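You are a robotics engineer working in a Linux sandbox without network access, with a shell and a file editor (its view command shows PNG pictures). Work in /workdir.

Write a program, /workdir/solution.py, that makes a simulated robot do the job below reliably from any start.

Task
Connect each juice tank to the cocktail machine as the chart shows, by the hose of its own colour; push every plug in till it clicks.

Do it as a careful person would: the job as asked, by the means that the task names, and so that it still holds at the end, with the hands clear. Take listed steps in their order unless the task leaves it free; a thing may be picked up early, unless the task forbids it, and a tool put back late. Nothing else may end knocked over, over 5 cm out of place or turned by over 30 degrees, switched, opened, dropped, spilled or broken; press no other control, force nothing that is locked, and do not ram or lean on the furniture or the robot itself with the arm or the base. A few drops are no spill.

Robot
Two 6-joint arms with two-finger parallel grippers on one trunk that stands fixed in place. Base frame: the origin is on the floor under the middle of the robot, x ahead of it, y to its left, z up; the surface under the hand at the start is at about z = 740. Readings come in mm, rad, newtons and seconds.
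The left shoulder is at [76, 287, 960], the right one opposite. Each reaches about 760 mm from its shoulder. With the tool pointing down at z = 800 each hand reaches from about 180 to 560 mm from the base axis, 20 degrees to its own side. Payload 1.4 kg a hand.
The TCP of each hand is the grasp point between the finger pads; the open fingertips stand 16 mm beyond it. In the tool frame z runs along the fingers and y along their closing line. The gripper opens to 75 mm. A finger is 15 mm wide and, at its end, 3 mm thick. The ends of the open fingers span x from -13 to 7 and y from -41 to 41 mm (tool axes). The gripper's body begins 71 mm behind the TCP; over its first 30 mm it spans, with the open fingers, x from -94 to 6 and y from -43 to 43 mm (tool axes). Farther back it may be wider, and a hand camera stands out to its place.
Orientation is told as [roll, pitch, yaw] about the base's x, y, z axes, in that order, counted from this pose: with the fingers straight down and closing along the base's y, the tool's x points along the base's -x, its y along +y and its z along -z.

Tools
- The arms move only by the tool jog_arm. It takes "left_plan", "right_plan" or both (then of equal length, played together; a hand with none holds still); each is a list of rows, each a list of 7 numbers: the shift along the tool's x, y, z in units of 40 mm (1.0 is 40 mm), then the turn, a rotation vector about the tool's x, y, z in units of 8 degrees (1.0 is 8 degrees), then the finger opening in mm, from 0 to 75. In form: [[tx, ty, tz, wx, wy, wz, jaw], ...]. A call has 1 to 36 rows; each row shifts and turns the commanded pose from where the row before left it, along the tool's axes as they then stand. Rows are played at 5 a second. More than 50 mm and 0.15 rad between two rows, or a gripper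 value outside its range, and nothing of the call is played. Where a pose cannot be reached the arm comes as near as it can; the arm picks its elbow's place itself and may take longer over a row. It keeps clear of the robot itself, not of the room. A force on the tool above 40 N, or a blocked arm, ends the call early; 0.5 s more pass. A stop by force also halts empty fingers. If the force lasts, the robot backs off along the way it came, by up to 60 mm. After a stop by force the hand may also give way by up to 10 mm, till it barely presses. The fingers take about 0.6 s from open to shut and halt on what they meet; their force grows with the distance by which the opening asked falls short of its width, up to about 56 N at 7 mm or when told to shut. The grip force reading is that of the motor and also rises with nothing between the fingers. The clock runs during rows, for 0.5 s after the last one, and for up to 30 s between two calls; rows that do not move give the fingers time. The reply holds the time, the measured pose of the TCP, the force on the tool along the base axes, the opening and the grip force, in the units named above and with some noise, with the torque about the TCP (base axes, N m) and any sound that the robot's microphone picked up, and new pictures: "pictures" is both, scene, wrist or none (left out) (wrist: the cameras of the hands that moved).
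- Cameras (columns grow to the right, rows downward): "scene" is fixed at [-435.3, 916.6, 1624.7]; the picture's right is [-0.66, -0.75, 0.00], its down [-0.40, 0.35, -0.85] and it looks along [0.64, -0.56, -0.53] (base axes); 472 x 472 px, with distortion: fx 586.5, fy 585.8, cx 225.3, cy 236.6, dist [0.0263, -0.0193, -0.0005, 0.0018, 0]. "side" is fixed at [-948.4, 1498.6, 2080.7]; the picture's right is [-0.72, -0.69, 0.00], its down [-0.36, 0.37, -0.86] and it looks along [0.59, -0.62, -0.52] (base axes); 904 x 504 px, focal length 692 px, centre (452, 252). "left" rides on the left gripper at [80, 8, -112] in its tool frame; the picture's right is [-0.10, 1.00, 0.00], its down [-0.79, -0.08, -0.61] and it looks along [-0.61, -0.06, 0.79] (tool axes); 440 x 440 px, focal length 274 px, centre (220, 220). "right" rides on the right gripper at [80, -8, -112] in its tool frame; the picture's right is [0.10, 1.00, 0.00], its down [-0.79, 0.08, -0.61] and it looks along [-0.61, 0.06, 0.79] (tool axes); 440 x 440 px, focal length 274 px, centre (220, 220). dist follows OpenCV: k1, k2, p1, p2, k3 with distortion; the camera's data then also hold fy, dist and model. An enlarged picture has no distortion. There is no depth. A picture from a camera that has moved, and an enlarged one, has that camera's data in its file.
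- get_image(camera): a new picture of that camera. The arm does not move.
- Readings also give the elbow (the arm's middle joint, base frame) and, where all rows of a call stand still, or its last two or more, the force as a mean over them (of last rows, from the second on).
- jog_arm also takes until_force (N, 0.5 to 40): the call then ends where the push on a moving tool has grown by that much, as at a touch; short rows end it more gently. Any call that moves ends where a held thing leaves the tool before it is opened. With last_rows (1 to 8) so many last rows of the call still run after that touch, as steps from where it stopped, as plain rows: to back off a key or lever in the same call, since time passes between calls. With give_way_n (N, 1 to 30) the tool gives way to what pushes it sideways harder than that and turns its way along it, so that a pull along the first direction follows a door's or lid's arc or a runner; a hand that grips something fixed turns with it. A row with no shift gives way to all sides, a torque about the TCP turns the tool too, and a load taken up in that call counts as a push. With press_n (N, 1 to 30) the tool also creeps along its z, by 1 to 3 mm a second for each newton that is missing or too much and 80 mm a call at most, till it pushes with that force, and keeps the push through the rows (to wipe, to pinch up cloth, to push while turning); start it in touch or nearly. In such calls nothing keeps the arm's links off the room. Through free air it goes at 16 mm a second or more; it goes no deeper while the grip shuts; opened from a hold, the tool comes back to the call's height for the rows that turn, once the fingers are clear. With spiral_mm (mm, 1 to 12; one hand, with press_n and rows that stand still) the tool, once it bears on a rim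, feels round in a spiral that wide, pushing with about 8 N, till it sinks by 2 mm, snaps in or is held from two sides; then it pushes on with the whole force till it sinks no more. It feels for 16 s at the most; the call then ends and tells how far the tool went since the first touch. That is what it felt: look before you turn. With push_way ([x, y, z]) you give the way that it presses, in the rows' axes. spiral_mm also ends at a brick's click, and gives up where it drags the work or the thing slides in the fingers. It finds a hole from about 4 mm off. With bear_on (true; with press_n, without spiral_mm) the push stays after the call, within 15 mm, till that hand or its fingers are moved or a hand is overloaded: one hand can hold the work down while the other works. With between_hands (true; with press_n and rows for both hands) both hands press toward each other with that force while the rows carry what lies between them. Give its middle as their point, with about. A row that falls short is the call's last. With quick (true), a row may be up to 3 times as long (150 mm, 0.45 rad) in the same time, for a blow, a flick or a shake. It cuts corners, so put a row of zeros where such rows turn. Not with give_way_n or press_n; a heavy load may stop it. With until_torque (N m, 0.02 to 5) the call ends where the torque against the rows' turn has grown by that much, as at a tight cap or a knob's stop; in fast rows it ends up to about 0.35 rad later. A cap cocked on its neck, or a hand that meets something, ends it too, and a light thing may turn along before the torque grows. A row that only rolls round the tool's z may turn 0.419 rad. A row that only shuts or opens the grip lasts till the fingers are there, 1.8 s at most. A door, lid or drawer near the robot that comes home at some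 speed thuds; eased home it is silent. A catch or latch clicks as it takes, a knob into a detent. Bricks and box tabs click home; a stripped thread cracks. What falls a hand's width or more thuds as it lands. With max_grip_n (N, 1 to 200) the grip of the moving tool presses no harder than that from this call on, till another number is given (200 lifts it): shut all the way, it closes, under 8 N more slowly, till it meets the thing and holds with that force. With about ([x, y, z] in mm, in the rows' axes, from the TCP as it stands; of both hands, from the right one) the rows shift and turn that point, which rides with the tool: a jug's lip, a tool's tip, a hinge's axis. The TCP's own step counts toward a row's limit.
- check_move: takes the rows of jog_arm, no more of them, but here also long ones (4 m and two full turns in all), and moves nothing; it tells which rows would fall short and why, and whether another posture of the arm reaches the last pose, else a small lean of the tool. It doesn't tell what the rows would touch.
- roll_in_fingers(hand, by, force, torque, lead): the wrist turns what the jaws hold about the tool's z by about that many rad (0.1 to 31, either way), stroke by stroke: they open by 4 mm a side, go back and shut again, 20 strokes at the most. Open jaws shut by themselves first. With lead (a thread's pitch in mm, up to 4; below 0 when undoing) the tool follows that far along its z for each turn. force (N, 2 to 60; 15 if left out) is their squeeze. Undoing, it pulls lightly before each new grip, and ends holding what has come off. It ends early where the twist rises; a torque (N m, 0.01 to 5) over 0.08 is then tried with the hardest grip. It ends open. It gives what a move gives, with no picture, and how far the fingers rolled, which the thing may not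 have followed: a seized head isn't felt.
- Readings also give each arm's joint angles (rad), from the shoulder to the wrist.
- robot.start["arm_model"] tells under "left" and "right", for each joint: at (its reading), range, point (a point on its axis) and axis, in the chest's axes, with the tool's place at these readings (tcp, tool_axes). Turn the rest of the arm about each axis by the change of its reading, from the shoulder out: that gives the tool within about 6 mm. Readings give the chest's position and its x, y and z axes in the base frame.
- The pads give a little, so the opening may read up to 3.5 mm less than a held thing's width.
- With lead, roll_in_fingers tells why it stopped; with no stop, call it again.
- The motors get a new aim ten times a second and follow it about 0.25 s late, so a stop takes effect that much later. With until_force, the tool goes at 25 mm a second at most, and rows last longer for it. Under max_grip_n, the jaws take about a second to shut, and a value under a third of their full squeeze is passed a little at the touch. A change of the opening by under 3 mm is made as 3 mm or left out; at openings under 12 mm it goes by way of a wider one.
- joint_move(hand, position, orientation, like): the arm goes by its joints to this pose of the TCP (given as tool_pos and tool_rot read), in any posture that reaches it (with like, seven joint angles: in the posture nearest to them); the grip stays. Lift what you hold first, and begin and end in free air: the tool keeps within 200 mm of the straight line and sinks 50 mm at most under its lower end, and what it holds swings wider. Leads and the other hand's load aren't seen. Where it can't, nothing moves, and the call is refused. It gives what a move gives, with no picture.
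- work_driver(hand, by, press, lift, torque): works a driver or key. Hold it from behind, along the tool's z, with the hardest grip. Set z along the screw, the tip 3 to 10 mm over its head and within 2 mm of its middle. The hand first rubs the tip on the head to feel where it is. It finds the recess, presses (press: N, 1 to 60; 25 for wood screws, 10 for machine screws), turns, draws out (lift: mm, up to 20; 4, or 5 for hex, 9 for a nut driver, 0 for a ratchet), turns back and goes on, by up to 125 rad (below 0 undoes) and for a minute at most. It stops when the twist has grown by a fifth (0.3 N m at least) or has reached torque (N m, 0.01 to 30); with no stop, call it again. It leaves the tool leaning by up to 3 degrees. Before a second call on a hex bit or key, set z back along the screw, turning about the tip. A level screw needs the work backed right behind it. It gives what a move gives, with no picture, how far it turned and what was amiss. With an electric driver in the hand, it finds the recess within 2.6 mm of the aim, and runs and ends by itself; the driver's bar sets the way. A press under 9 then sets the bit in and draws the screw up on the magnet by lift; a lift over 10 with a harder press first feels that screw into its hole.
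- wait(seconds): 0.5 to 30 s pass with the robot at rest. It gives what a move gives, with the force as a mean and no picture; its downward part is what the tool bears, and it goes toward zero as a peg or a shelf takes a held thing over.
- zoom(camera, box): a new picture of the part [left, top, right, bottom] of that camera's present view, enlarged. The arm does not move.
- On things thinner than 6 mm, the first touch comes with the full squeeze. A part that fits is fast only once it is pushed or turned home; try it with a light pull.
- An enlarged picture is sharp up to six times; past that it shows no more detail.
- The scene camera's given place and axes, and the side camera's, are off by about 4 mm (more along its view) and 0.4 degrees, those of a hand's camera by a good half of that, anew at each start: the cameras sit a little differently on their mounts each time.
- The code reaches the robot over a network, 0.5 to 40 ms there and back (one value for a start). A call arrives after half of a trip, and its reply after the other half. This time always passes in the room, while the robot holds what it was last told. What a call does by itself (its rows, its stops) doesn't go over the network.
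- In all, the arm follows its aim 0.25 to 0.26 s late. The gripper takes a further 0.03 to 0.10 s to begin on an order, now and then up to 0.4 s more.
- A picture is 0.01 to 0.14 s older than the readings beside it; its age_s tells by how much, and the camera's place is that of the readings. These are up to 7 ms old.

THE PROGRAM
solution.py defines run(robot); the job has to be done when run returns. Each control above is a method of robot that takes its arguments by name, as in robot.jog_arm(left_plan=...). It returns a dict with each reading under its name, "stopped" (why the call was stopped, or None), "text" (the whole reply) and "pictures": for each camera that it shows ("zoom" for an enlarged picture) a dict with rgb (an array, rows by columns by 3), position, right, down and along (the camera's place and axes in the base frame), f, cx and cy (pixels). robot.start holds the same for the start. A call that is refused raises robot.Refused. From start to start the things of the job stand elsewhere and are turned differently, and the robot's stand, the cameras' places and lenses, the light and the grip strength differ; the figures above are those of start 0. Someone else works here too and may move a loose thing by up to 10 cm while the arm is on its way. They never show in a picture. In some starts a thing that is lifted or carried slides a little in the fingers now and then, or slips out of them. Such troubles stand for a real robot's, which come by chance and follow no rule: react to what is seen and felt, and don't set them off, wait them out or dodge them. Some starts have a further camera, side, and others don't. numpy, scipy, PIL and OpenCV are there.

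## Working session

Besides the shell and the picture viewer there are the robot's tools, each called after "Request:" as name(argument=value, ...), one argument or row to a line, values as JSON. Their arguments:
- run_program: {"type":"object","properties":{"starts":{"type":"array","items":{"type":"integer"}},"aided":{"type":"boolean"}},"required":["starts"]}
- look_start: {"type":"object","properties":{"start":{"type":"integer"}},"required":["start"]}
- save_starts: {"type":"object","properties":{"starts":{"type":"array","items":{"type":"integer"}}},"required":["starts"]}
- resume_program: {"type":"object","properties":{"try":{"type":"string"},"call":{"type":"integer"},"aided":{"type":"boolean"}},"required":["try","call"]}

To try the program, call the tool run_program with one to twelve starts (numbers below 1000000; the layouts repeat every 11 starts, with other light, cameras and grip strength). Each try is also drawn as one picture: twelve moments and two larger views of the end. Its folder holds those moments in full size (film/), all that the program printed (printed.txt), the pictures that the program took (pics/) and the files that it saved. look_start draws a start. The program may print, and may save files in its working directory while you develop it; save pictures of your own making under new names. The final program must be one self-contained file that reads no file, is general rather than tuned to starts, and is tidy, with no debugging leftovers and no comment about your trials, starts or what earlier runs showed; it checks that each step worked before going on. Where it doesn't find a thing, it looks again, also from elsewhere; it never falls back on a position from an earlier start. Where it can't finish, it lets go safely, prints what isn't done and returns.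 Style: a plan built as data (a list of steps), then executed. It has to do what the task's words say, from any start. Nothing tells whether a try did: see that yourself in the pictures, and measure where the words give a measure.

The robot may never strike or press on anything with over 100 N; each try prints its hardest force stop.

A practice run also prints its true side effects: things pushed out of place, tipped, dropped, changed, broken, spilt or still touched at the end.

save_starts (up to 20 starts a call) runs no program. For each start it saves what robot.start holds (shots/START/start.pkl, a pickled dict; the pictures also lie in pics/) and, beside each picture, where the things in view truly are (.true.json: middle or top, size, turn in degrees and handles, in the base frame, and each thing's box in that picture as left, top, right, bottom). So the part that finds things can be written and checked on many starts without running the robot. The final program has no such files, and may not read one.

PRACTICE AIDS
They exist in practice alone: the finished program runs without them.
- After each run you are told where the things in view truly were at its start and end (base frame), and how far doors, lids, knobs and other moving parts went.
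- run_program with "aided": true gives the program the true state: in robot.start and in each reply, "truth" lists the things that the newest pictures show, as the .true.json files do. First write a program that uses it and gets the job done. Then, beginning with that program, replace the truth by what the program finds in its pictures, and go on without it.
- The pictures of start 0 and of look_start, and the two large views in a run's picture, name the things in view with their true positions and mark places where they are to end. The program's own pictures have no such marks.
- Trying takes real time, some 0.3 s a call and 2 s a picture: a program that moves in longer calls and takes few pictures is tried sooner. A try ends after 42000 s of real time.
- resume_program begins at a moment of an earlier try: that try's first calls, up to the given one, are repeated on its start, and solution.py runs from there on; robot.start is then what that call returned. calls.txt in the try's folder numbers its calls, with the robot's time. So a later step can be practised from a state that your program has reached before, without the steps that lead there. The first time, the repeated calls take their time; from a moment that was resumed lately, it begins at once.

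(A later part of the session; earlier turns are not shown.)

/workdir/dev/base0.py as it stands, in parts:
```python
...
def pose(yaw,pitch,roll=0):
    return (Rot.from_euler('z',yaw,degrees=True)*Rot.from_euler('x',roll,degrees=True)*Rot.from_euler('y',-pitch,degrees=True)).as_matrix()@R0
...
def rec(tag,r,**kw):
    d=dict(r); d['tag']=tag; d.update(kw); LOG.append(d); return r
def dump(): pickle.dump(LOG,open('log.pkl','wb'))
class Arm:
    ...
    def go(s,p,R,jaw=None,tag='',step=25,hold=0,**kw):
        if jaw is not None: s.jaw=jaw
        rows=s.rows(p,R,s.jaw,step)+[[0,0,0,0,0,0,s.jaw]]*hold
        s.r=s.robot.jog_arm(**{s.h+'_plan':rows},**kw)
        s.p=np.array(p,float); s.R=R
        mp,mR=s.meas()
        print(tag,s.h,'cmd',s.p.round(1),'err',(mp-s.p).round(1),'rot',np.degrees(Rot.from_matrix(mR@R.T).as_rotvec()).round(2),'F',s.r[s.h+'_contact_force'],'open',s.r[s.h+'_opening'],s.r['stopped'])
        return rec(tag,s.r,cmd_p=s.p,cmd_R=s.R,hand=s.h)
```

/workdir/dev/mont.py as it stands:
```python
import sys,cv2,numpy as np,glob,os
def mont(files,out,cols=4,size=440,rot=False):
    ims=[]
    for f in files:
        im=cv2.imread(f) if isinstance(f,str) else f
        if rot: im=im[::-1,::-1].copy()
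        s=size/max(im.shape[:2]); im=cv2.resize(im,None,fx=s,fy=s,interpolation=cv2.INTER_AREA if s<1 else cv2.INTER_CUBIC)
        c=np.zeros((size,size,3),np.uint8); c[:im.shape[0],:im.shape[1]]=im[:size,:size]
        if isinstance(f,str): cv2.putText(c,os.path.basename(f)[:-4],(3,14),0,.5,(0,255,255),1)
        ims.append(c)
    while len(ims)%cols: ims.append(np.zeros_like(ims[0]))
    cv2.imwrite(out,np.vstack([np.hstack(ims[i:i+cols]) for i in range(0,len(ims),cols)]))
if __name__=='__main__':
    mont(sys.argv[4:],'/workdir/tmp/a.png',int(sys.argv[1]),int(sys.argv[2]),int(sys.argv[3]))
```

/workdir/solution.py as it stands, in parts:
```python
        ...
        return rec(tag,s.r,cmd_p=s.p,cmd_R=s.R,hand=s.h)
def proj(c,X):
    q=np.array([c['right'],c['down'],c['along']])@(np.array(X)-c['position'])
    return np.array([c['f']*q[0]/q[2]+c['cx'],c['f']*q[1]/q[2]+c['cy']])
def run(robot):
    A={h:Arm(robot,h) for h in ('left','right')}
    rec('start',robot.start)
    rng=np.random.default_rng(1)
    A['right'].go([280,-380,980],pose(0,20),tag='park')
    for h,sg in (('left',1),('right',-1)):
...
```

Request:
run_program(
  starts=[9,2,3],
  aided=true,
)

```text
start 9: the program crashed; ended at 156 s after 95 calls; force stops 0; side effects: none; picture: runs/003_start9/film.png
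truly, at the start (base frame, mm): green hose middle [297.0, 311.0, 744.0]; green hose plug middle [396.0, 375.0, 748.0], turned -71.0 degrees; green hose plug middle [414.0, 318.0, 748.0], turned -73.0 degrees; red hose middle [305.0, 216.0, 747.0]; red hose plug middle [413.0, 192.0, 748.0], turned -117.0 degrees; red hose plug middle [408.0, 171.0, 748.0], turned -100.0 degrees; orange hose middle [253.0, 73.0, 744.0]; orange hose plug middle [370.0, 83.0, 748.0], turned -100.0 degrees; orange hose plug middle [360.0, 24.0, 748.0], turned -100.0 degrees; yellow hose middle [252.0, -139.0, 746.0]; yellow hose plug middle [363.0, -151.0, 749.0], turned -81.0 degrees; yellow hose plug middle [365.0, -106.0, 748.0], turned -88.0 degrees; blue hose middle [278.0, -180.0, 744.0]; blue hose plug middle [367.0, -253.0, 748.0], turned -112.0 degrees; blue hose plug middle [396.0, -200.0, 748.0], turned -115.0 degrees; purple hose middle [276.0, -448.0, 744.0]
truly, at the end (base frame, mm): green hose middle [297.0, 311.0, 744.0]; green hose plug middle [396.0, 375.0, 748.0], turned -71.0 degrees; green hose plug middle [414.0, 318.0, 748.0], turned -73.0 degrees; red hose middle [305.0, 216.0, 747.0]; red hose plug middle [413.0, 192.0, 748.0], turned -117.0 degrees; red hose plug middle [408.0, 171.0, 748.0], turned -100.0 degrees; orange hose middle [253.0, 73.0, 744.0]; orange hose plug middle [370.0, 83.0, 748.0], turned -100.0 degrees; orange hose plug middle [360.0, 24.0, 748.0], turned -100.0 degrees; yellow hose middle [252.0, -139.0, 746.0]; yellow hose plug middle [363.0, -151.0, 749.0], turned -81.0 degrees; yellow hose plug middle [365.0, -106.0, 748.0], turned -88.0 degrees; blue hose middle [278.0, -180.0, 744.0]; blue hose plug middle [367.0, -253.0, 748.0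], turned -112.0 degrees; blue hose plug middle [396.0, -200.0, 748.0], turned -115.0 degrees; purple hose middle [276.0, -448.0, 744.0]
l right cmd [ 343.2 -178.4  827.2] err [1.3 0.5 4.6] rot [ 1.07  0.06 -0.81] F [0.8, -0.3, 1.1] open 74.9 None
cal right cmd [ 321.4 -150.6  831.3] err [-1.6 -0.9 -3. ] rot [-0.44  1.37  0.73] F [2.3, 1.0, 0.6] open 74.9 None
cal right cmd [ 361.8 -224.4  872.1] err [-1.9  0.2 -1.1] rot [-0.65  1.39 -0.89] F [3.0, 1.2, 0.0] open 74.9 None
cal right cmd [ 333.4 -123.8  823. ] err [-2.3 -1.5  0.9] rot [ 0.44 -0.04  0.72] F [-2.7, -2.2, -0.3] open 74.9 None
cal right cmd [ 316.4 -123.8  878. ] err [ 0.5  1.3 -2.6] rot [ 0.5   1.32 -0.35] F [2.1, 0.7, -0.2] open 74.9 None
cal right cmd [ 354.5 -120.9  828.3] err [-1.4  0.2  3. ] rot [-0.35 -0.89  0.8 ] F [-3.1, -2.9, 0.1] open 74.9 None
cal right cmd [337.  -82.6 854.4] err [ 2.  -4.3 -4.5] rot [-1.29  0.98 -1.26] F [3.7, 2.3, -1.2] open 74.9 None
cal right cmd [ 314.  -126.6  822.9] err [-1.9 -0.1 -3.4] rot [-0.98  1.3  -0.45] F [1.5, 2.1, -0.6] open 74.9 None
cal right cmd [335.1 -40.2 843.8] err [-1.5 -0.8  1.4] rot [ 0.73 -0.13  0.79] F [-2.4, -3.2, 0.3] open 74.9 None
cal right cmd [ 350.5 -102.7  824.9] err [-4.4  2.9  1.2] rot [0.48 0.24 1.15] F [-2.1, -3.2, 0.2] open 74.9 None
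cal right cmd [350.1 -56.2 817.7] err [-1.7  0.2 -5.6] rot [-1.28  1.03 -0.51] F [0.9, 2.2, -0.9] open 74.9 None
cal right cmd [355.  -43.  828.9] err [-1.9 -0.2  3. ] rot [-0.09 -0.99  0.95] F [-3.2, -2.0, -0.3] open 74.9 None
cal right cmd [371.5 -23.6 844.7] err [ 3.  -2.1  4.3] rot [ 0.29 -0.81 -1.17] F [-2.4, -3.0, -0.2] open 74.9 None
cal right cmd [345.8  30.3 862.4] err [ -2.6  -1.4 -10.6] rot [-1.33  1.76  0.64] F [1.9, 2.7, -0.5] open 74.9 None
cal right cmd [339.8 -21.7 886.2] err [ -5.    2.1 -11.7] rot [-0.62  1.79  1.  ] F [-0.1, 1.2, -0.7] open 74.9 None
park right cmd [ 280. -380.  980.] err [ 1.8 -0.2 -4. ] rot [-0.92 -0.38 -2.74] F [-1.9, 2.1, -2.4] open 74.9 None
<class 'list'>
top left cmd [400.  60. 880.] err [4.1 3.5 6.2] rot [-0.   -1.86 -0.29] F [-4.7, 3.3, -0.3] open 74.9 None
{'name': 'orange hose plug', 'centre': [370.0, 83.0, 748.0], 'size': [17.0, 17.0, 52.0], 'yaw': -100.0, 'tilt': 90, 'foot_top_z': [740.0, 757.0]}
Traceback (most recent call last):
  File "solution.py", line 63, in run
    b=t['box']; c=np.array([(b[0]+b[2])/2,(b[1]+b[3])/2]).clip(45,395)
      ~^^^^^^^
KeyError: 'box'

start 2: the program crashed; ended at 154 s after 95 calls; force stops 0; side effects: none; picture: runs/003_start2/film.png
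truly, at the start (base frame, mm): green hose middle [250.0, 377.0, 747.0]; green hose plug middle [349.0, 350.0, 751.0], turned 85.0 degrees; green hose plug middle [340.0, 314.0, 749.0], turned 47.0 degrees; red hose middle [282.0, 221.0, 744.0]; red hose plug middle [391.0, 261.0, 748.0], turned -86.0 degrees; red hose plug middle [398.0, 201.0, 748.0], turned -84.0 degrees; orange hose middle [290.0, 88.0, 744.0]; orange hose plug middle [407.0, 84.0, 748.0], turned -107.0 degrees; orange hose plug middle [390.0, 27.0, 748.0], turned -107.0 degrees; yellow hose middle [258.0, -47.0, 744.0]; yellow hose plug middle [370.0, -81.0, 748.0], turned -93.0 degrees; yellow hose plug middle [373.0, -22.0, 748.0], turned -93.0 degrees; blue hose middle [268.0, -178.0, 744.0]; blue hose plug middle [367.0, -242.0, 748.0], turned -108.0 degrees; blue hose plug middle [385.0, -185.0, 748.0], turned -108.0 degrees; purple hose middle [291.0, -418.0, 744.0]
truly, at the end (base frame, mm): green hose middle [250.0, 377.0, 747.0]; green hose plug middle [349.0, 350.0, 751.0], turned 85.0 degrees; green hose plug middle [340.0, 314.0, 749.0], turned 47.0 degrees; red hose middle [282.0, 221.0, 744.0]; red hose plug middle [391.0, 261.0, 748.0], turned -86.0 degrees; red hose plug middle [398.0, 201.0, 748.0], turned -84.0 degrees; orange hose middle [290.0, 88.0, 744.0]; orange hose plug middle [407.0, 84.0, 748.0], turned -107.0 degrees; orange hose plug middle [390.0, 27.0, 748.0], turned -107.0 degrees; yellow hose middle [258.0, -47.0, 744.0]; yellow hose plug middle [370.0, -81.0, 748.0], turned -93.0 degrees; yellow hose plug middle [373.0, -22.0, 748.0], turned -93.0 degrees; blue hose middle [268.0, -178.0, 744.0]; blue hose plug middle [367.0, -242.0, 748.0], turned -108.0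 degrees; blue hose plug middle [385.0, -185.0, 748.0], turned -108.0 degrees; purple hose middle [291.0, -418.0, 744.0]
None
cal right cmd [ 343.2 -178.4  827.2] err [1.2 0.4 6.7] rot [ 0.8   0.   -0.75] F [0.6, 0.3, 2.3] open 75.0 None
cal right cmd [ 321.4 -150.6  831.3] err [-0.8 -1.  -2.5] rot [-0.45  1.43  0.45] F [3.2, 0.3, -1.1] open 75.0 None
cal right cmd [ 361.8 -224.4  872.1] err [ 0.3 -1.  -0.7] rot [-0.25  0.9  -0.88] F [1.7, 1.4, 0.8] open 75.0 None
cal right cmd [ 333.4 -123.8  823. ] err [-1.2 -1.4  1.5] rot [ 0.61 -0.29  0.54] F [-1.3, -1.5, 0.2] open 75.0 None
cal right cmd [ 316.4 -123.8  878. ] err [ 1.8  1.7 -0.3] rot [ 0.82  0.82 -0.6 ] F [2.7, 2.0, -0.3] open 75.0 None
cal right cmd [ 354.5 -120.9  828.3] err [-1.8 -1.8  2.6] rot [-0.29 -0.72  0.59] F [-3.3, -1.6, -0.4] open 75.0 None
cal right cmd [337.  -82.6 854.4] err [ 1.9 -2.9 -3.5] rot [-0.76  0.84 -1.32] F [1.6, 2.3, 0.5] open 75.0 None
cal right cmd [ 314.  -126.6  822.9] err [-0.9  0.  -2.7] rot [-0.87  1.17 -0.62] F [1.8, 1.9, -0.9] open 75.0 None
cal right cmd [335.1 -40.2 843.8] err [-0.5 -0.4  1.8] rot [ 0.63 -0.26  0.42] F [-2.2, -3.1, 0.2] open 75.0 None
cal right cmd [ 350.5 -102.7  824.9] err [-3.8  1.7  2. ] rot [0.48 0.54 1.03] F [-2.0, -1.9, 0.5] open 75.0 None
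cal right cmd [350.1 -56.2 817.7] err [-1.6 -0.7 -4.9] rot [-0.84  0.89 -0.56] F [1.8, 2.9, -1.4] open 75.0 None
cal right cmd [355.  -43.  828.9] err [-1.1 -1.1  2.7] rot [-0.19 -0.73  0.77] F [-3.7, -1.9, 0.5] open 75.0 None
cal right cmd [371.5 -23.6 844.7] err [ 1.2 -3.5  3.7] rot [ 0.25 -0.71 -1.4 ] F [-2.3, -2.8, 0.1] open 75.0 None
cal right cmd [345.8  30.3 862.4] err [-2.1 -2.4 -8.6] rot [-1.08  1.7   0.6 ] F [1.4, 3.2, -0.3] open 75.0 None
cal right cmd [339.8 -21.7 886.2] err [ -4.4   0.6 -12.1] rot [-0.77  1.74  0.84] F [0.1, 1.0, -1.3] open 75.0 None
park right cmd [ 280. -380.  980.] err [ 0.2 -1.1 -2.3] rot [-0.76 -0.27 -2.8 ] F [-2.0, 1.0, -1.6] open 75.0 None
<class 'list'>
top left cmd [400.  60. 880.] err [2.3 4.1 1.9] rot [ 0.05 -1.18 -0.41] F [-5.7, 4.4, -0.4] open 75.0 None
{'name': 'orange hose plug', 'centre': [407.0, 84.0, 748.0], 'size': [17.0, 17.0, 52.0], 'yaw': -107.0, 'tilt': 90, 'foot_top_z': [740.0, 757.0]}
Traceback (most recent call last):
  File "solution.py", line 63, in run
    b=t['box']; c=np.array([(b[0]+b[2])/2,(b[1]+b[3])/2]).clip(45,395)
      ~^^^^^^^
KeyError: 'box'

start 3: the program crashed; ended at 155 s after 95 calls; force stops 0; side effects: none; picture: runs/003_start3/film.png
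truly, at the start (base frame, mm): green hose middle [297.0, 370.0, 744.0]; green hose plug middle [403.0, 420.0, 748.0], turned -79.0 degrees; green hose plug middle [414.0, 361.0, 748.0], turned -79.0 degrees; red hose middle [277.0, 157.0, 744.0]; red hose plug middle [375.0, 221.0, 748.0], turned -72.0 degrees; red hose plug middle [394.0, 164.0, 748.0], turned -72.0 degrees; orange hose middle [301.0, 19.0, 744.0]; orange hose plug middle [397.0, 87.0, 748.0], turned -70.0 degrees; orange hose plug middle [418.0, 31.0, 748.0], turned -70.0 degrees; yellow hose middle [281.0, -97.0, 744.0]; yellow hose plug middle [398.0, -103.0, 748.0], turned -79.0 degrees; yellow hose plug middle [387.0, -45.0, 748.0], turned -79.0 degrees; blue hose middle [286.0, -235.0, 746.0]; blue hose plug middle [363.0, -153.0, 749.0], turned -28.0 degrees; blue hose plug middle [338.0, -136.0, 748.0], turned -43.0 degrees; purple hose middle [284.0, -269.0, 746.0]
truly, at the end (base frame, mm): green hose middle [297.0, 370.0, 744.0]; green hose plug middle [403.0, 420.0, 748.0], turned -79.0 degrees; green hose plug middle [414.0, 361.0, 748.0], turned -79.0 degrees; red hose middle [277.0, 157.0, 744.0]; red hose plug middle [375.0, 221.0, 748.0], turned -72.0 degrees; red hose plug middle [394.0, 164.0, 748.0], turned -72.0 degrees; orange hose middle [301.0, 19.0, 744.0]; orange hose plug middle [397.0, 87.0, 748.0], turned -70.0 degrees; orange hose plug middle [418.0, 31.0, 748.0], turned -70.0 degrees; yellow hose middle [281.0, -97.0, 744.0]; yellow hose plug middle [398.0, -103.0, 748.0], turned -79.0 degrees; yellow hose plug middle [387.0, -45.0, 748.0], turned -79.0 degrees; blue hose middle [286.0, -235.0, 746.0]; blue hose plug middle [363.0, -153.0, 749.0], turned -28.0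 degrees; blue hose plug middle [338.0, -136.0, 748.0], turned -43.0 degrees; purple hose middle [284.0, -269.0, 746.0]
.1 None
cal right cmd [ 343.2 -178.4  827.2] err [0.7 0.8 6.1] rot [ 0.85  0.15 -0.82] F [0.6, -1.0, 1.7] open 75.1 None
cal right cmd [ 321.4 -150.6  831.3] err [-1.  -0.9 -2.3] rot [-0.52  1.24  0.5 ] F [2.4, 0.6, 0.4] open 75.1 None
cal right cmd [ 361.8 -224.4  872.1] err [-1.   1.5 -2.3] rot [-0.3   1.16 -0.48] F [2.4, 1.2, 0.6] open 75.1 None
cal right cmd [ 333.4 -123.8  823. ] err [-1.4 -1.6  1. ] rot [ 0.53 -0.2   0.23] F [-2.3, -2.5, 0.6] open 75.1 None
cal right cmd [ 316.4 -123.8  878. ] err [5.1 5.3 3. ] rot [ 1.52  0.09 -0.58] F [1.5, 1.4, 0.8] open 75.1 None
cal right cmd [ 354.5 -120.9  828.3] err [-1.7 -0.6  1.7] rot [-0.35 -0.89  0.92] F [-3.3, -1.2, 0.4] open 75.1 None
cal right cmd [337.  -82.6 854.4] err [ 1.8 -1.9 -3.4] rot [-1.17  0.99 -1.15] F [2.5, 2.8, -0.1] open 75.1 None
cal right cmd [ 314.  -126.6  822.9] err [-1.4  1.2 -3.3] rot [-0.97  1.08 -0.44] F [2.4, 3.1, -1.1] open 75.1 None
cal right cmd [335.1 -40.2 843.8] err [-0.2 -0.8  0.4] rot [ 0.6  -0.21  0.54] F [-1.2, -3.5, 0.0] open 75.1 None
cal right cmd [ 350.5 -102.7  824.9] err [-3.9  3.4  1.1] rot [0.46 0.49 1.09] F [-3.1, -2.8, 0.2] open 75.1 None
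cal right cmd [350.1 -56.2 817.7] err [-1.8  1.2 -4.9] rot [-1.05  1.05 -0.39] F [1.9, 1.9, -0.6] open 75.1 None
cal right cmd [355.  -43.  828.9] err [-1.1  1.   2.8] rot [ 0.12 -0.65  0.83] F [-2.0, -2.3, -0.3] open 75.1 None
cal right cmd [371.5 -23.6 844.7] err [ 2.8 -1.6  3.2] rot [ 0.48 -0.87 -1.11] F [-2.3, -2.9, 0.7] open 75.1 None
cal right cmd [345.8  30.3 862.4] err [-2.5 -3.  -9.7] rot [-1.07  1.76  0.61] F [2.0, 1.3, -1.4] open 75.1 None
cal right cmd [339.8 -21.7 886.2] err [ -6.2  -0.1 -12.9] rot [-0.94  1.97  0.82] F [1.1, -0.4, -1.8] open 75.1 None
park right cmd [ 280. -380.  980.] err [ 0.8  1.1 -3.8] rot [-0.49 -0.39 -2.64] F [-1.8, 1.1, -2.3] open 75.1 None
<class 'list'>
top left cmd [400.  60. 880.] err [3.1 3.3 2.8] rot [ 0.11 -1.06 -0.19] F [-4.6, 3.6, -0.6] open 75.1 None
{'name': 'orange hose plug', 'centre': [397.0, 87.0, 748.0], 'size': [17.0, 17.0, 52.0], 'yaw': -70.0, 'tilt': 90, 'foot_top_z': [740.0, 757.0]}
Traceback (most recent call last):
  File "solution.py", line 63, in run
    b=t['box']; c=np.array([(b[0]+b[2])/2,(b[1]+b[3])/2]).clip(45,395)
      ~^^^^^^^
KeyError: 'box'
```

```bash
cd /workdir; ls runs; ls runs/003_start9/pics | wc -l; sed -n 1,38p runs/003_start9/printed.txt | cut -c1-130
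```

```text
002_start9
003_start2
003_start3
003_start9
114
park right cmd [ 280. -380.  980.] err [-2.7  0.5  1.8] rot [-0.24  1.9  -2.21] F [1.4, -0.6, 2.3] open 74.9 None
init left cmd [320. 200. 950.] err [-7.7 -2.2 -1.5] rot [-0.13  2.64  0.82] F [1.6, -1.1, 1.6] open 74.9 None
wait [-1.1 -3.2 -1. ]
wait [-1.1 -3.2 -1. ]
wait [-1.1 -3.2 -1. ]
wait [-1.1 -3.2 -1. ]
steps left cmd [360. 200. 830.] err [-10.7   3.5  -2.6] rot [-0.01  3.33  0.4 ] F [0.9, 0.6, 1.1] open 74.9 None
step left cmd [360. 200. 830.] err [ 2.1 -0.8  3.8] rot [-1.05 -0.18  0.43] F [0.6, 0.3, 1.8] open 74.9 None
step left cmd [360. 200. 830.] err [ 2.1 -0.8  3.8] rot [-1.05 -0.18  0.43] F [0.0, 1.2, 2.1] open 74.9 None
step left cmd [360. 201. 830.] err [ 2.  -1.4  3.7] rot [-1.01 -0.23  0.24] F [0.9, 0.2, 1.2] open 74.9 None
step left cmd [360. 202. 830.] err [ 1.2 -1.8  3.2] rot [-0.83 -0.11  0.27] F [0.4, -0.3, 1.0] open 74.9 None
step left cmd [360. 203. 830.] err [ 0.4 -1.7  2.1] rot [-0.7   0.    0.21] F [1.1, -0.1, 1.2] open 74.9 None
step left cmd [360. 204. 830.] err [ 1.  -1.8  2.3] rot [-0.61  0.    0.17] F [0.0, -1.2, 1.0] open 74.9 None
step left cmd [360. 205. 830.] err [ 1.  -2.6  2.3] rot [-0.53  0.    0.19] F [1.0, -1.2, 0.0] open 74.9 None
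step left cmd [360. 204. 830.] err [ 0.9 -2.   2.3] rot [-0.53  0.01 -0.04] F [0.4, -0.4, 0.5] open 74.9 None
step left cmd [360. 203. 830.] err [ 0.4 -1.6  2.5] rot [-0.53  0.01 -0.04] F [0.1, -0.4, 1.5] open 74.9 None
step left cmd [360. 202. 830.] err [ 0.5 -1.3  2.4] rot [-0.53  0.01 -0.16] F [0.2, 0.0, 0.8] open 74.9 None
step left cmd [360. 201. 830.] err [ 0.4 -0.4  2.3] rot [-0.53  0.01 -0.16] F [-0.1, 1.7, 0.7] open 74.9 None
step left cmd [360. 200. 830.] err [0.4 0.6 2.3] rot [-0.53  0.01 -0.16] F [-0.1, 0.6, 0.3] open 74.9 None
step left cmd [360. 200. 831.] err [ 0.  -0.2  1.4] rot [-0.53  0.01 -0.33] F [-0.7, 0.7, 1.8] open 74.9 None
step left cmd [360. 200. 832.] err [ 0.  -0.1  0.5] rot [-0.44  0.01 -0.25] F [-0.8, 1.8, 0.0] open 74.9 None
step left cmd [360. 200. 833.] err [ 0.  -0.1 -0.4] rot [-0.44  0.01 -0.25] F [0.5, 0.7, 0.3] open 74.9 None
step left cmd [360. 200. 834.] err [ 0.  -0.1 -1.4] rot [-0.44  0.01 -0.25] F [-0.6, 1.5, -0.8] open 74.9 None
step left cmd [360. 200. 833.] err [ 0.  -0.1 -0.4] rot [-0.44  0.01 -0.25] F [1.8, 0.1, -0.5] open 74.9 None
step left cmd [360. 200. 832.] err [ 0.  -0.1  0.5] rot [-0.44  0.01 -0.25] F [0.1, 0.7, -0.9] open 74.9 None
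step left cmd [360. 200. 831.] err [ 0.  -0.1  1.4] rot [-0.44  0.01 -0.25] F [-0.2, 0.7, 1.0] open 74.9 None
step left cmd [360. 200. 830.] err [ 0.  -0.1  2.4] rot [-0.44  0.01 -0.25] F [0.1, 0.4, 1.1] open 74.9 None
step left cmd [361. 200. 830.] err [-1.  -0.1  2.3] rot [-0.44  0.01 -0.25] F [-1.3, 1.7, 2.0] open 74.9 None
step left cmd [362. 200. 830.] err [-2.3  0.3  1.6] rot [-0.4   0.12 -0.22] F [-0.9, 0.1, 0.1] open 74.9 None
step left cmd [363. 200. 830.] err [-3.7  0.4  0.5] rot [-0.4   0.29 -0.33] F [-1.7, 1.3, 1.1] open 74.9 None
step left cmd [364. 200. 830.] err [-4.9  0.5  0. ] rot [-0.31  0.41 -0.26] F [-1.4, 2.0, 1.0] open 74.9 None
step left cmd [363. 200. 830.] err [-3.8  0.7 -0.2] rot [-0.31  0.41 -0.26] F [-1.0, 1.4, 0.8] open 74.9 None
step left cmd [362. 200. 830.] err [-2.9  0.7 -0.2] rot [-0.31  0.41 -0.26] F [-0.2, 0.6, 1.0] open 74.9 None
step left cmd [361. 200. 830.] err [-1.9  0.7 -0.2] rot [-0.31  0.41 -0.26] F [-0.4, 0.4, 0.7] open 74.9 None
step left cmd [360. 200. 830.] err [-0.9  0.7 -0.1] rot [-0.31  0.41 -0.26] F [0.9, 0.6, 0.5] open 74.9 None
cal left cmd [371.8 401.2 827.3] err [-0.1 -0.3  0.5] rot [ 0.51 -0.46  0.57] F [-3.1, -2.2, -1.0] open 74.9 None
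cal left cmd [336.6 415.8 861.7] err [-2.7 -1.1 -1.9] rot [0.97 0.3  0.19] F [-1.4, -2.2, 0.5] open 74.9 None
cal left cmd [361.2 349.  840.8] err [-7.2 -1.4 -0.6] rot [-0.47  0.6  -0.55] F [-3.7, -0.5, -0.2] open 74.9 None
```

```bash
cd /workdir; python3 - <<'EOF'
s=open('dev/base0.py').read()
s=s.replace("        print(tag,s.h,'cmd'","        if VERB: print(tag,s.h,'cmd'").replace("LOG=[]","LOG=[]; VERB=False")
s+='''
def proj(c,X):
    q=np.array([c['right'],c['down'],c['along']])@(np.array(X)-c['position'])
    return np.array([c['f']*q[0]/q[2]+c['cx'],c['f']*q[1]/q[2]+c['cy']])
def run(robot):
    try: main(robot)
    finally: dump()
'''
open('dev/base0.py','w').write(s)
EOF
cat > dev/e2.py <<'EOF'
def main(robot):
    A={h:Arm(robot,h) for h in ('left','right')}
    rec('start',robot.start)
    rng=np.random.default_rng(1)
    A['right'].go([280,-380,980],pose(0,20),tag='park')
    for h,sg in (('left',1),('right',-1)):
        a=A[h]
        a.go([320,sg*200,950],pose(0,20),tag='init',hold=3,pictures='wrist')
        for i in range(30):
            y=sg*(400-i*15+rng.uniform(-50,50))
            p=[rng.uniform(310,375),y,rng.uniform(815,900)]
            yaw=rng.uniform(-35,35)-y/20; pitch=rng.uniform(15,48)
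            a.go(p,pose(yaw,pitch,rng.uniform(-5,5)),tag='cal',hold=3,pictures='wrist')
        a.go([280,sg*380,980],pose(0,20),tag='park')
    a=A['left']
    r=a.go([420,60,900],pose(0,-20),tag='top',hold=3,pictures='wrist')
    for t in r['truth']:
        if 'plug' in t['name'] and 'orange' in t['name']:
            c=proj(r['pictures']['left'],t['centre']).clip(50,390)
            rec('zoomplug',robot.zoom(camera='left',box=[int(c[0]-50),int(c[1]-50),int(c[0]+50),int(c[1]+50)]))
    a.go([360,60,850],pose(0,30),tag='x',hold=3)
    for p,pitch in (([380,-30,790],45),([380,150,790],45)):
        r=a.go([p[0],p[1],p[2]+25],pose(0,pitch),tag='front',hold=3,pictures='wrist')
        for b in ([110,110,330,330],[165,130,275,240]):
            rec('zoomfront',robot.zoom(camera='left',box=b))
    for jaw in (40,17,0):
        a.go(a.p,a.R,jaw=jaw,tag='jaw',hold=5,pictures='wrist')
    print('done')
EOF
cat dev/base0.py dev/e2.py > solution.py
```

```text
(no output)
```

Request:
run_program(
  starts=[2,9],
  aided=true,
)

```text
start 2: the program ran to its end; ended at 168 s after 78 calls; force stops 0; side effects: none; picture: runs/004_start2/film.png
truly, at the start (base frame, mm): green hose middle [250.0, 377.0, 747.0]; green hose plug middle [349.0, 350.0, 751.0], turned 85.0 degrees; green hose plug middle [340.0, 314.0, 749.0], turned 47.0 degrees; red hose middle [282.0, 221.0, 744.0]; red hose plug middle [391.0, 261.0, 748.0], turned -86.0 degrees; red hose plug middle [398.0, 201.0, 748.0], turned -84.0 degrees; orange hose middle [290.0, 88.0, 744.0]; orange hose plug middle [407.0, 84.0, 748.0], turned -107.0 degrees; orange hose plug middle [390.0, 27.0, 748.0], turned -107.0 degrees; yellow hose middle [258.0, -47.0, 744.0]; yellow hose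 plug middle [370.0, -81.0, 748.0], turned -93.0 degrees; yellow hose plug middle [373.0, -22.0, 748.0], turned -93.0 degrees; blue hose middle [268.0, -178.0, 744.0]; blue hose plug middle [367.0, -242.0, 748.0], turned -108.0 degrees; blue hose plug middle [385.0, -185.0, 748.0], turned -108.0 degrees; purple hose middle [291.0, -418.0, 744.0]
truly, at the end (base frame, mm): green hose middle [250.0, 377.0, 747.0]; green hose plug middle [349.0, 350.0, 751.0], turned 85.0 degrees; green hose plug middle [340.0, 314.0, 749.0], turned 47.0 degrees; red hose middle [282.0, 221.0, 744.0]; red hose plug middle [391.0, 261.0, 748.0], turned -86.0 degrees; red hose plug middle [398.0, 201.0, 748.0], turned -84.0 degrees; orange hose middle [290.0, 88.0, 744.0]; orange hose plug middle [407.0, 84.0, 748.0], turned -107.0 degrees; orange hose plug middle [390.0, 27.0, 748.0], turned -107.0 degrees; yellow hose middle [258.0, -47.0, 744.0]; yellow hose plug middle [370.0, -81.0, 748.0], turned -93.0 degrees; yellow hose plug middle [373.0, -22.0, 748.0], turned -93.0 degrees; blue hose middle [268.0, -178.0, 744.0]; blue hose plug middle [367.0, -242.0, 748.0], turned -108.0 degrees; blue hose plug middle [385.0, -185.0, 748.0], turned -108.0 degrees; purple hose middle [291.0, -418.0, 744.0]
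done

start 9: the program ran to its end; ended at 170 s after 78 calls; force stops 0; side effects: none; picture: runs/004_start9/film.png
truly, at the start (base frame, mm): green hose middle [297.0, 311.0, 744.0]; green hose plug middle [396.0, 375.0, 748.0], turned -71.0 degrees; green hose plug middle [414.0, 318.0, 748.0], turned -73.0 degrees; red hose middle [305.0, 216.0, 747.0]; red hose plug middle [413.0, 192.0, 748.0], turned -117.0 degrees; red hose plug middle [408.0, 171.0, 748.0], turned -100.0 degrees; orange hose middle [253.0, 73.0, 744.0]; orange hose plug middle [370.0, 83.0, 748.0], turned -100.0 degrees; orange hose plug middle [360.0, 24.0, 748.0], turned -100.0 degrees; yellow hose middle [252.0, -139.0, 746.0]; yellow hose plug middle [363.0, -151.0, 749.0], turned -81.0 degrees; yellow hose plug middle [365.0, -106.0, 748.0], turned -88.0 degrees; blue hose middle [278.0, -180.0, 744.0]; blue hose plug middle [367.0, -253.0, 748.0], turned -112.0 degrees; blue hose plug middle [396.0, -200.0, 748.0], turned -115.0 degrees; purple hose middle [276.0, -448.0, 744.0]
truly, at the end (base frame, mm): green hose middle [297.0, 311.0, 744.0]; green hose plug middle [396.0, 375.0, 748.0], turned -71.0 degrees; green hose plug middle [414.0, 318.0, 748.0], turned -73.0 degrees; red hose middle [305.0, 216.0, 747.0]; red hose plug middle [413.0, 192.0, 748.0], turned -117.0 degrees; red hose plug middle [408.0, 171.0, 748.0], turned -100.0 degrees; orange hose middle [253.0, 73.0, 744.0]; orange hose plug middle [370.0, 83.0, 748.0], turned -100.0 degrees; orange hose plug middle [360.0, 24.0, 748.0], turned -100.0 degrees; yellow hose middle [252.0, -139.0, 746.0]; yellow hose plug middle [363.0, -151.0, 749.0], turned -81.0 degrees; yellow hose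 plug middle [365.0, -106.0, 748.0], turned -88.0 degrees; blue hose middle [278.0, -180.0, 744.0]; blue hose plug middle [367.0, -253.0, 748.0], turned -112.0 degrees; blue hose plug middle [396.0, -200.0, 748.0], turned -115.0 degrees; purple hose middle [276.0, -448.0, 744.0]
done
```

```bash
cd /workdir; P=runs/004_start2/pics; ls $P/*.png | tail -12 | xargs -n1 basename | tr '\n' ' '; python3 dev/mont.py 3 600 1 $P/068_zoom.png $P/069_zoom.png $P/071_left.png $P/072_zoom.png $P/073_zoom.png $P/075_zoom.png $P/076_zoom.png $P/078_left.png $P/079_left.png 2>&1 | tail -1
```

```text
089_left.png 091_zoom.png 092_zoom.png 094_left.png 095_zoom.png 096_zoom.png 097_left.png 098_zoom.png 099_zoom.png 100_left.png 102_left.png 103_left.png TypeError: 'NoneType' object is not subscriptable
```

```bash
cd /workdir; P=runs/004_start2/pics; python3 dev/mont.py 3 560 1 $P/091_zoom.png $P/092_zoom.png $P/094_left.png $P/095_zoom.png $P/096_zoom.png $P/098_zoom.png $P/099_zoom.png $P/102_left.png $P/103_left.png 2>&1 | tail -1
```

```text
(no output)
```

View /workdir/tmp/a.png

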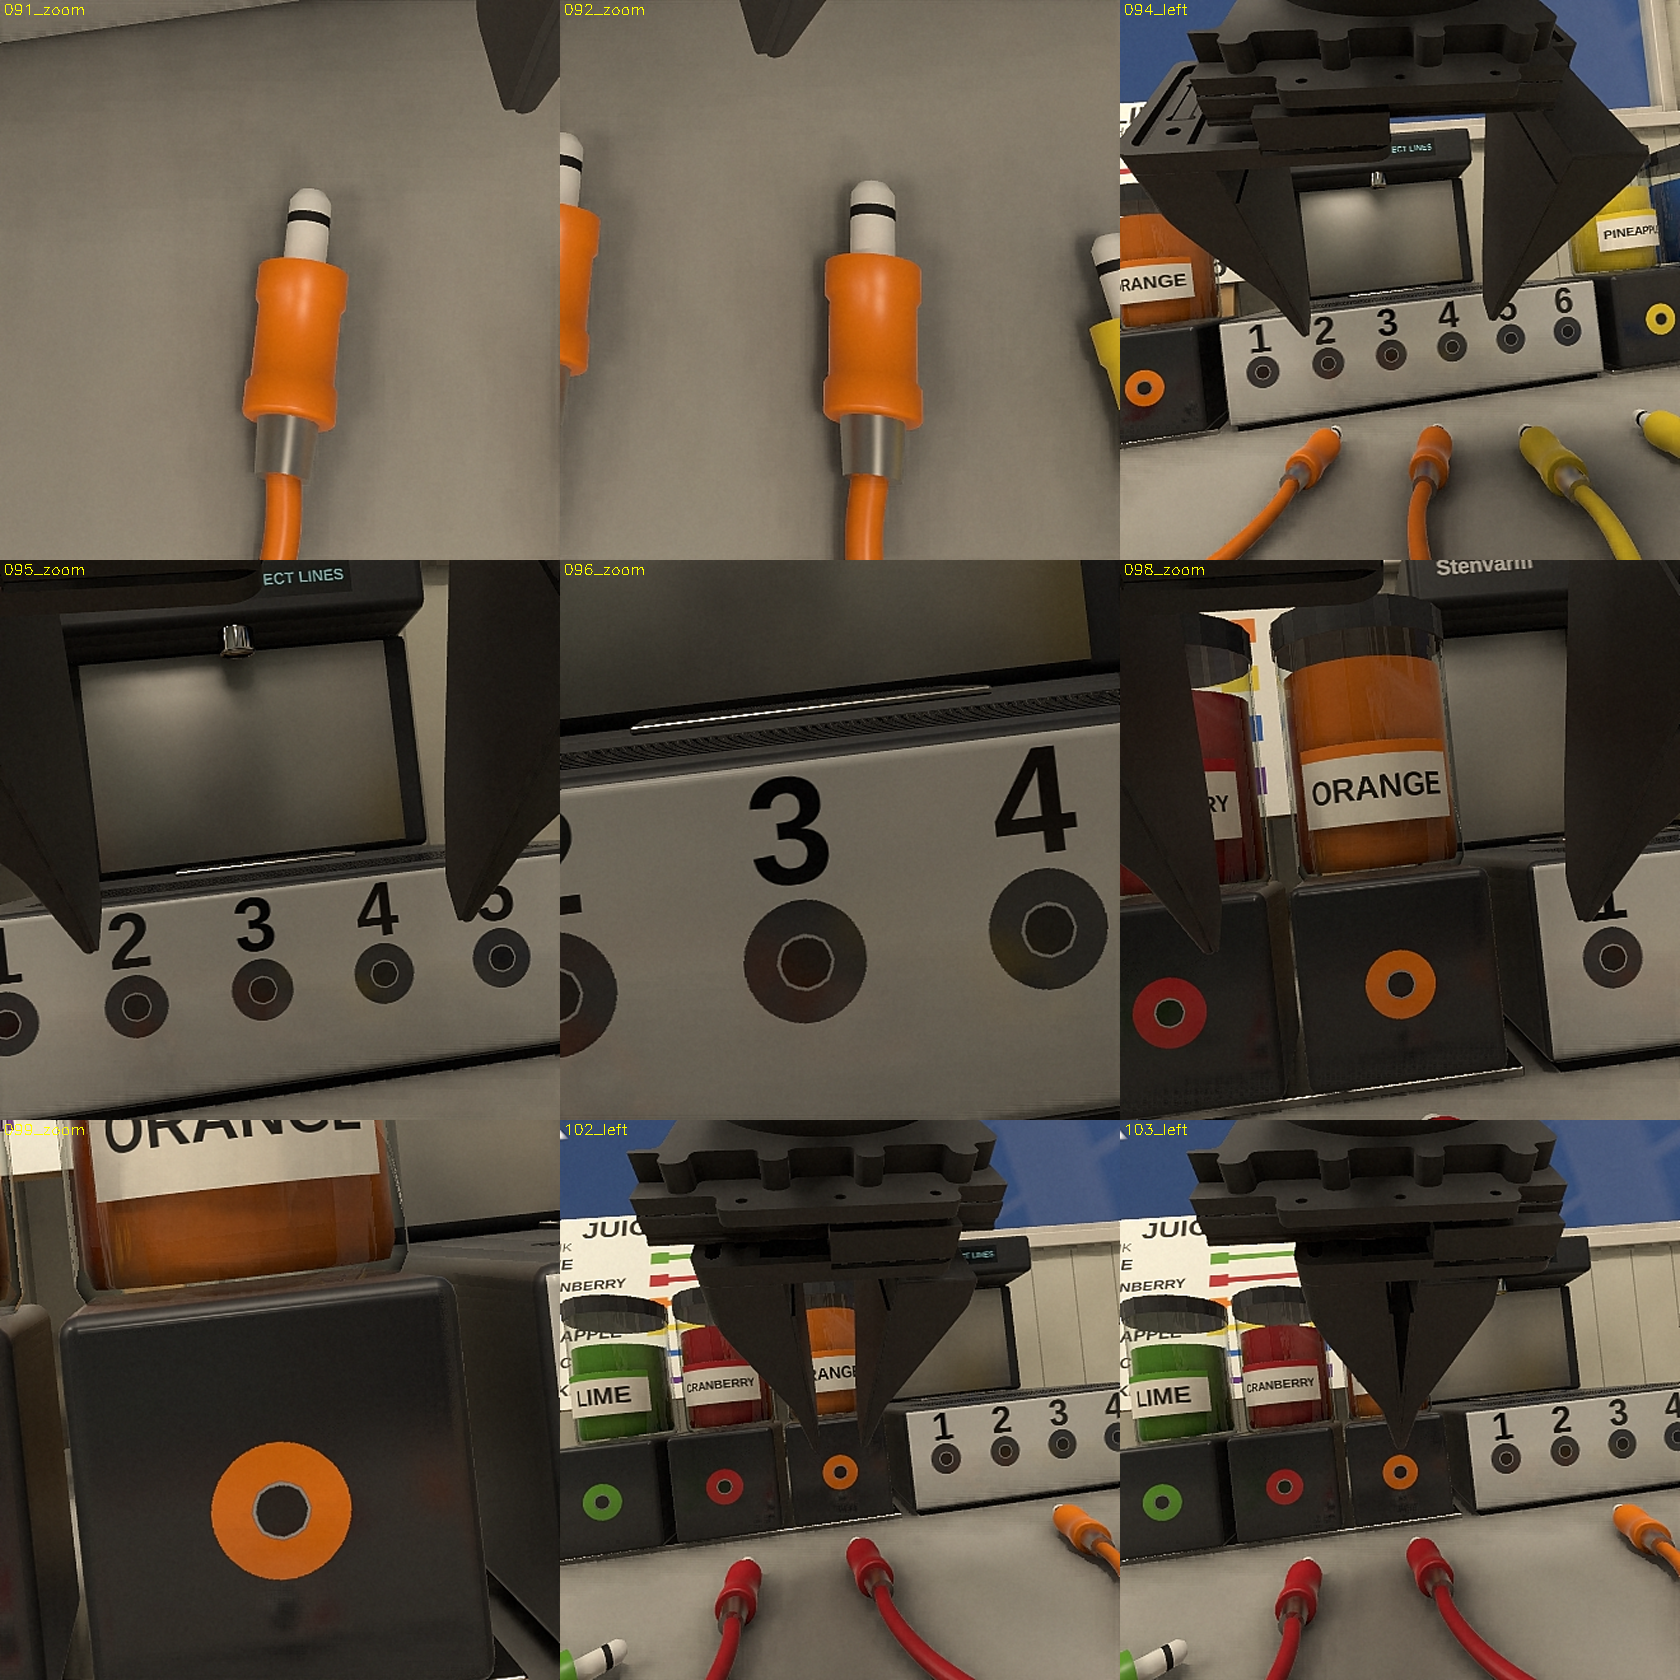

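```bash
cd /workdir; cat > dev/kin.py <<'EOF'
import numpy as np, pickle, cv2
from scipy.spatial.transform import Rotation as Rot
R0=np.diag([-1.,1,-1])
def rpy2R(rpy): return Rot.from_euler('xyz',rpy).as_matrix()@R0
J=[0,1,3,4,5,6]
class Kin:
    def __init__(s,start,h):
        m=start['arm_model'][h]; s.at=np.array(m['at'])[J]; s.ax=np.array(m['axis'])[J]; s.ax/=np.linalg.norm(s.ax,axis=1)[:,None]
        s.pt=np.array(m['point'])[J]+[0,0,960]; s.tcp=np.array(m['tcp'])+[0,0,960]; s.R=Rot.from_matrix(np.array(m['tool_axes']).T).as_matrix()
    def fk(s,q,full=False):
        R=np.eye(3); t=np.zeros(3); ax=[];pt=[]
        for a,p,d in zip(s.ax,s.pt,q-s.at):
            ax.append(R@a); pt.append(R@p+t)
            Q=cv2.Rodrigues(a*d)[0]; t=t+R@(p-Q@p); R=R@Q
        if full: return R@s.tcp+t,R@s.R,np.array(ax),np.array(pt)
        return R@s.tcp+t,R@s.R
    def ik(s,p,R,q):
        q=q.copy()
        for i in range(30):
            c,C,ax,pt=s.fk(q,True)
            e=np.r_[p-c,200*Rot.from_matrix(R@C.T).as_rotvec()]
            if np.abs(e).max()<1e-3: break
            Jm=np.vstack([np.cross(ax,c-pt).T,200*ax.T])
            d=np.linalg.solve(Jm.T@Jm+np.eye(6),Jm.T@e); q+=d*min(1,.3/np.abs(d).max())
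        return q
EOF
cat > dev/t2.py <<'EOF'
from kin import *
np.set_printoptions(suppress=True,linewidth=150,precision=2)
for run in ('004_start2','004_start9'):
  L=pickle.load(open(f'/workdir/runs/{run}/log.pkl','rb'))
  for h in ('left','right'):
    K=Kin(L[0],h); E=[];D=[];prev=None;C=[]
    for r in L:
        if r['tag']=='cal' and r['hand']==h:
            q=np.array(r[h+'_joint angles'])[J]; p,R=K.fk(q)
            Rm=rpy2R(r[h+'_tool_rot'])
            E.append(np.r_[p-r[h+'_tool_pos'],np.degrees(Rot.from_matrix(R@Rm.T).as_rotvec())])
            qc=K.ik(r['cmd_p'],r['cmd_R'],q)
            if prev is not None: D.append(np.r_[(q-qc)*1000,(qc-prev)*1000])
            prev=qc
            c=r['pictures'][h]; C.append(np.r_[Rm.T@(c['position']-r[h+'_tool_pos']),Rm.T@c['along'],Rm.T@c['right']])
    E=np.array(E);D=np.array(D);C=np.array(C)
    print(run,h,'fk err',E.mean(0),E.std(0)); print(' cam',C.mean(0).round(4).tolist(),C.std(0)[:3])
    for j in range(6):
        a=D[D[:,6+j]>40,j];b=D[D[:,6+j]<-40,j]
        print('  j',j,'up %.1f+-%.1f  down %.1f+-%.1f'%(a.mean(),a.std(),b.mean(),b.std()))
EOF
cd dev; python3 t2.py
```

```text
004_start2 left fk err [ 0.02  0.02 -0.03  0.01  0.   -0.02] [0.21 0.24 0.22 0.05 0.06 0.07]
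 cam [80.7484, 7.1993, -112.4148, -0.6097, -0.0615, 0.7903, -0.0991, 0.9951, 0.001] [0.18 0.18 0.17]
  j 0 up -5.9+-2.2  down 4.5+-1.9
  j 1 up -13.6+-4.7  down 13.5+-8.5
  j 2 up -12.1+-9.6  down 16.1+-3.3
  j 3 up -12.2+-3.6  down 16.6+-8.5
  j 4 up -18.0+-4.0  down 10.0+-3.6
  j 5 up -8.9+-2.3  down 11.4+-2.2
004_start2 right fk err [ 0.07  0.03 -0.04 -0.01 -0.   -0.01] [0.25 0.27 0.24 0.05 0.06 0.07]
 cam [79.3787, -6.2866, -112.3343, -0.6099, 0.0581, 0.7904, 0.0963, 0.9954, 0.0012] [0.13 0.17 0.18]
  j 0 up -18.9+-28.8  down -21.9+-44.9
  j 1 up -70.3+-89.7  down 1.7+-25.3
  j 2 up -15.6+-14.8  down 94.5+-126.1
  j 3 up -81.0+-153.4  down 9.9+-32.5
  j 4 up -69.5+-93.9  down -43.5+-100.1
  j 5 up -104.0+-193.9  down -110.0+-194.1
004_start9 left fk err [ 0.   -0.07 -0.08 -0.    0.   -0.01] [0.25 0.26 0.22 0.05 0.06 0.05]
 cam [80.8053, 7.1639, -112.3732, -0.6092, -0.0609, 0.7907, -0.0979, 0.9952, 0.0012] [0.18 0.19 0.14]
  j 0 up -7.6+-2.2  down 5.5+-2.1
  j 1 up -15.9+-4.8  down 13.1+-8.4
  j 2 up -11.6+-10.7  down 17.8+-4.3
  j 3 up -13.1+-4.1  down 16.0+-8.7
  j 4 up -15.8+-3.8  down 10.6+-4.8
  j 5 up -10.5+-3.3  down 12.0+-3.6
004_start9 right fk err [-0.07  0.05 -0.03  0.    0.01  0.  ] [0.3  0.2  0.26 0.05 0.06 0.06]
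 cam [79.4313, -6.2251, -112.3797, -0.6089, 0.0586, 0.7911, 0.097, 0.9953, 0.001] [0.19 0.2  0.14]
  j 0 up -18.7+-30.9  down -19.4+-46.6
  j 1 up -69.4+-91.8  down 5.5+-26.2
  j 2 up -18.6+-16.1  down 91.7+-130.7
  j 3 up -83.2+-157.8  down 11.7+-32.8
  j 4 up -73.0+-98.7  down -43.1+-105.2
  j 5 up -109.7+-203.7  down -115.9+-204.0
```

```bash
cd /workdir/dev; cat > t3.py <<'EOF'
from kin import *
np.set_printoptions(suppress=True,linewidth=170,precision=2)
L=pickle.load(open(f'/workdir/runs/004_start2/log.pkl','rb'))
h='right'
for r in L:
    if r.get('hand')==h:
        q=np.array(r[h+'_joint angles'])[J]; Rm=rpy2R(r[h+'_tool_rot'])
        e=r[h+'_tool_pos']-r['cmd_p']
        if np.abs(e).max()>13 or r['stopped']: print(r['tag'],r['cmd_p'],e,np.degrees(Rot.from_matrix(Rm@r['cmd_R'].T).as_rotvec()),q,r['stopped'],[l for l in r['text'].split('\n') if ':' not in l or 'row' in l])
EOF
python3 t3.py | cut -c1-420 | head -12
```

```text
cal [313.39 -11.53 832.97] [  3.51 -26.47   7.73] [ 2.79  4.65 22.31] [0.99 0.29 2.16 0.29 2.21 0.87] None ["right hand out of reach, approached as far as the arm can: row 8 (row 8: the arm would meet the robot's body; short by 6.0 mm and 0.087 rad)"]
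cal [313.8  -26.58 869.4 ] [ 11.8  -26.12   8.4 ] [ 1.77  3.38 21.24] [0.76 0.42 1.71 0.92 1.8  0.9 ] None []
cal [347.46  -2.18 883.46] [  4.84 -18.12  -1.56] [ 0.72  5.08 20.12] [0.76 0.41 1.71 0.72 1.74 0.69] None []
cal [318.24 -34.59 883.54] [ 20.16 -20.51   1.16] [ 1.54  4.25 20.56] [ 0.68  0.31  1.84  0.68  1.46 -0.08] None []
cal [325.83  35.33 856.99] [-11.53 -24.53  15.61] [ 2.55  4.21 21.8 ] [0.91 0.32 1.92 0.46 1.76 0.51] None []
cal [360.61  48.68 838.62] [-25.11 -19.38   7.58] [ 1.28  4.7  20.45] [0.87 0.43 1.89 0.32 1.57 0.06] None []
cal [341.54  67.56 846.99] [-24.84 -22.96  11.01] [ 2.53  4.14 21.81] [0.98 0.45 1.79 0.47 1.82 0.45] None []
park [ 280. -380.  980.] [153.1 -16.3  -6.3] [ 0.66  2.92 19.97] [-0.27  0.36  1.41  1.14  1.38 -0.59] None []
```

```bash
cd /workdir/dev; cat > feat.py <<'EOF'
from kin import *
HUE=dict(green=100,red=354,orange=25,yellow=51,blue=214,purple=275)
def masks(rgb):
    hsv=cv2.cvtColor(rgb.astype(np.float32)/255,cv2.COLOR_RGB2HSV)
    d=np.stack([np.abs((hsv[...,0]-h+180)%360-180) for h in HUE.values()])
    ok=(hsv[...,1]>.5)&(hsv[...,2]>.13)&(d.min(0)<22)
    return {n:ok&(d.argmin(0)==i) for i,n in enumerate(HUE)}
def sample(im,pts):
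    pts=np.asarray(pts,np.float32); sh=pts.shape[:-1]
    p=pts.reshape(-1,1,2)
    return cv2.remap(im,p[...,0],p[...,1],cv2.INTER_LINEAR,borderMode=cv2.BORDER_REPLICATE).reshape(*sh,-1)
def edge(gray,p,n,sign,w=3):
    t=np.arange(-w,w+.01,.25); v=sample(gray,p[:,None]+t[None,:,None]*n[:,None])[...,0]
    g=sign*(v[:,4:]-v[:,:-4]); t=t[2:-2]; k=g.argmax(1)
    wgt=np.clip(g-.4*g.max(1,keepdims=True),0,None)*(np.abs(t[None]-t[k][:,None])<1.6)
    return (wgt*t).sum(1)/(wgt.sum(1)+1e-9), g.max(1)
def ellipses(mask,lo=8,hi=45):
    out=[]
    for c in cv2.findContours(mask.astype(np.uint8),cv2.RETR_LIST,cv2.CHAIN_APPROX_NONE)[0]:
        if len(c)<20 or len(c)>160: continue
        if cv2.contourArea(c,True)>0: continue
        (x,y),(a,b),an=cv2.fitEllipseDirect(c)
        if not lo<max(a,b)<hi or min(a,b)<.45*max(a,b): continue
        an=np.radians(an); M=np.array([[np.cos(an),-np.sin(an)],[np.sin(an),np.cos(an)]])@np.diag([a/2,b/2])
        r=np.linalg.norm((c[:,0]-[x,y])@np.linalg.inv(M).T,axis=1)
        if np.abs(r-1).max()*min(a,b)/2<1.0: out.append((np.array([x,y]),M))
    return out
def ringpts(gray,c,M,sign):
    a=np.linspace(0,2*np.pi,32,endpoint=False); u=np.c_[np.cos(a),np.sin(a)]
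    p=c+u@M.T; n=u@np.linalg.inv(M); n/=np.linalg.norm(n,axis=1)[:,None]
    d,g=edge(gray,p+.4*n,n,sign,2.5)
    return p+(d[:,None]+.4)*n
def rings(rgb):
    gray=cv2.cvtColor(rgb.astype(np.float32),cv2.COLOR_RGB2GRAY); out=[]
    mx=rgb.max(2).astype(np.float32)
    for n,m in masks(rgb).items():
        for c,M in ellipses(m):
            if not m[int(c[1]+.5),int(c[0]+.5)]: out.append((n,c,M,ringpts(mx,c,M,-1)))
    bg=cv2.morphologyEx(cv2.blur(gray,(3,3)),cv2.MORPH_CLOSE,np.ones((41,41)))
    for c,M in ellipses(gray<.68*bg,12):
        o=sample(rgb.astype(np.float32),c+np.array([[1.25,0],[-1.25,0],[0,1.25],[0,-1.25]])@M.T)
        if ((o.max(1)-o.min(1))/o.max(1)).max()<.3: out.append(('port',c,M,ringpts(gray,c,M,1)))
    return out
if __name__=='__main__':
    from mont import mont
    L=pickle.load(open(f'/workdir/runs/004_start2/log.pkl','rb')); ims=[]
    for r in [r for r in L if r['tag']=='cal'][::5]:
        rgb=r['pictures'][r['hand']]['rgb']; im=rgb[...,::-1].copy()
        for n,c,M,p in rings(rgb):
            for x,y in p: im[int(y+.5)%440,int(x+.5)%440]=(255,255,0)
        ims.append(im)
    mont(ims,'/workdir/tmp/a.png',4,440,1)
EOF
python3 feat.py
```

```text
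(no output)
```

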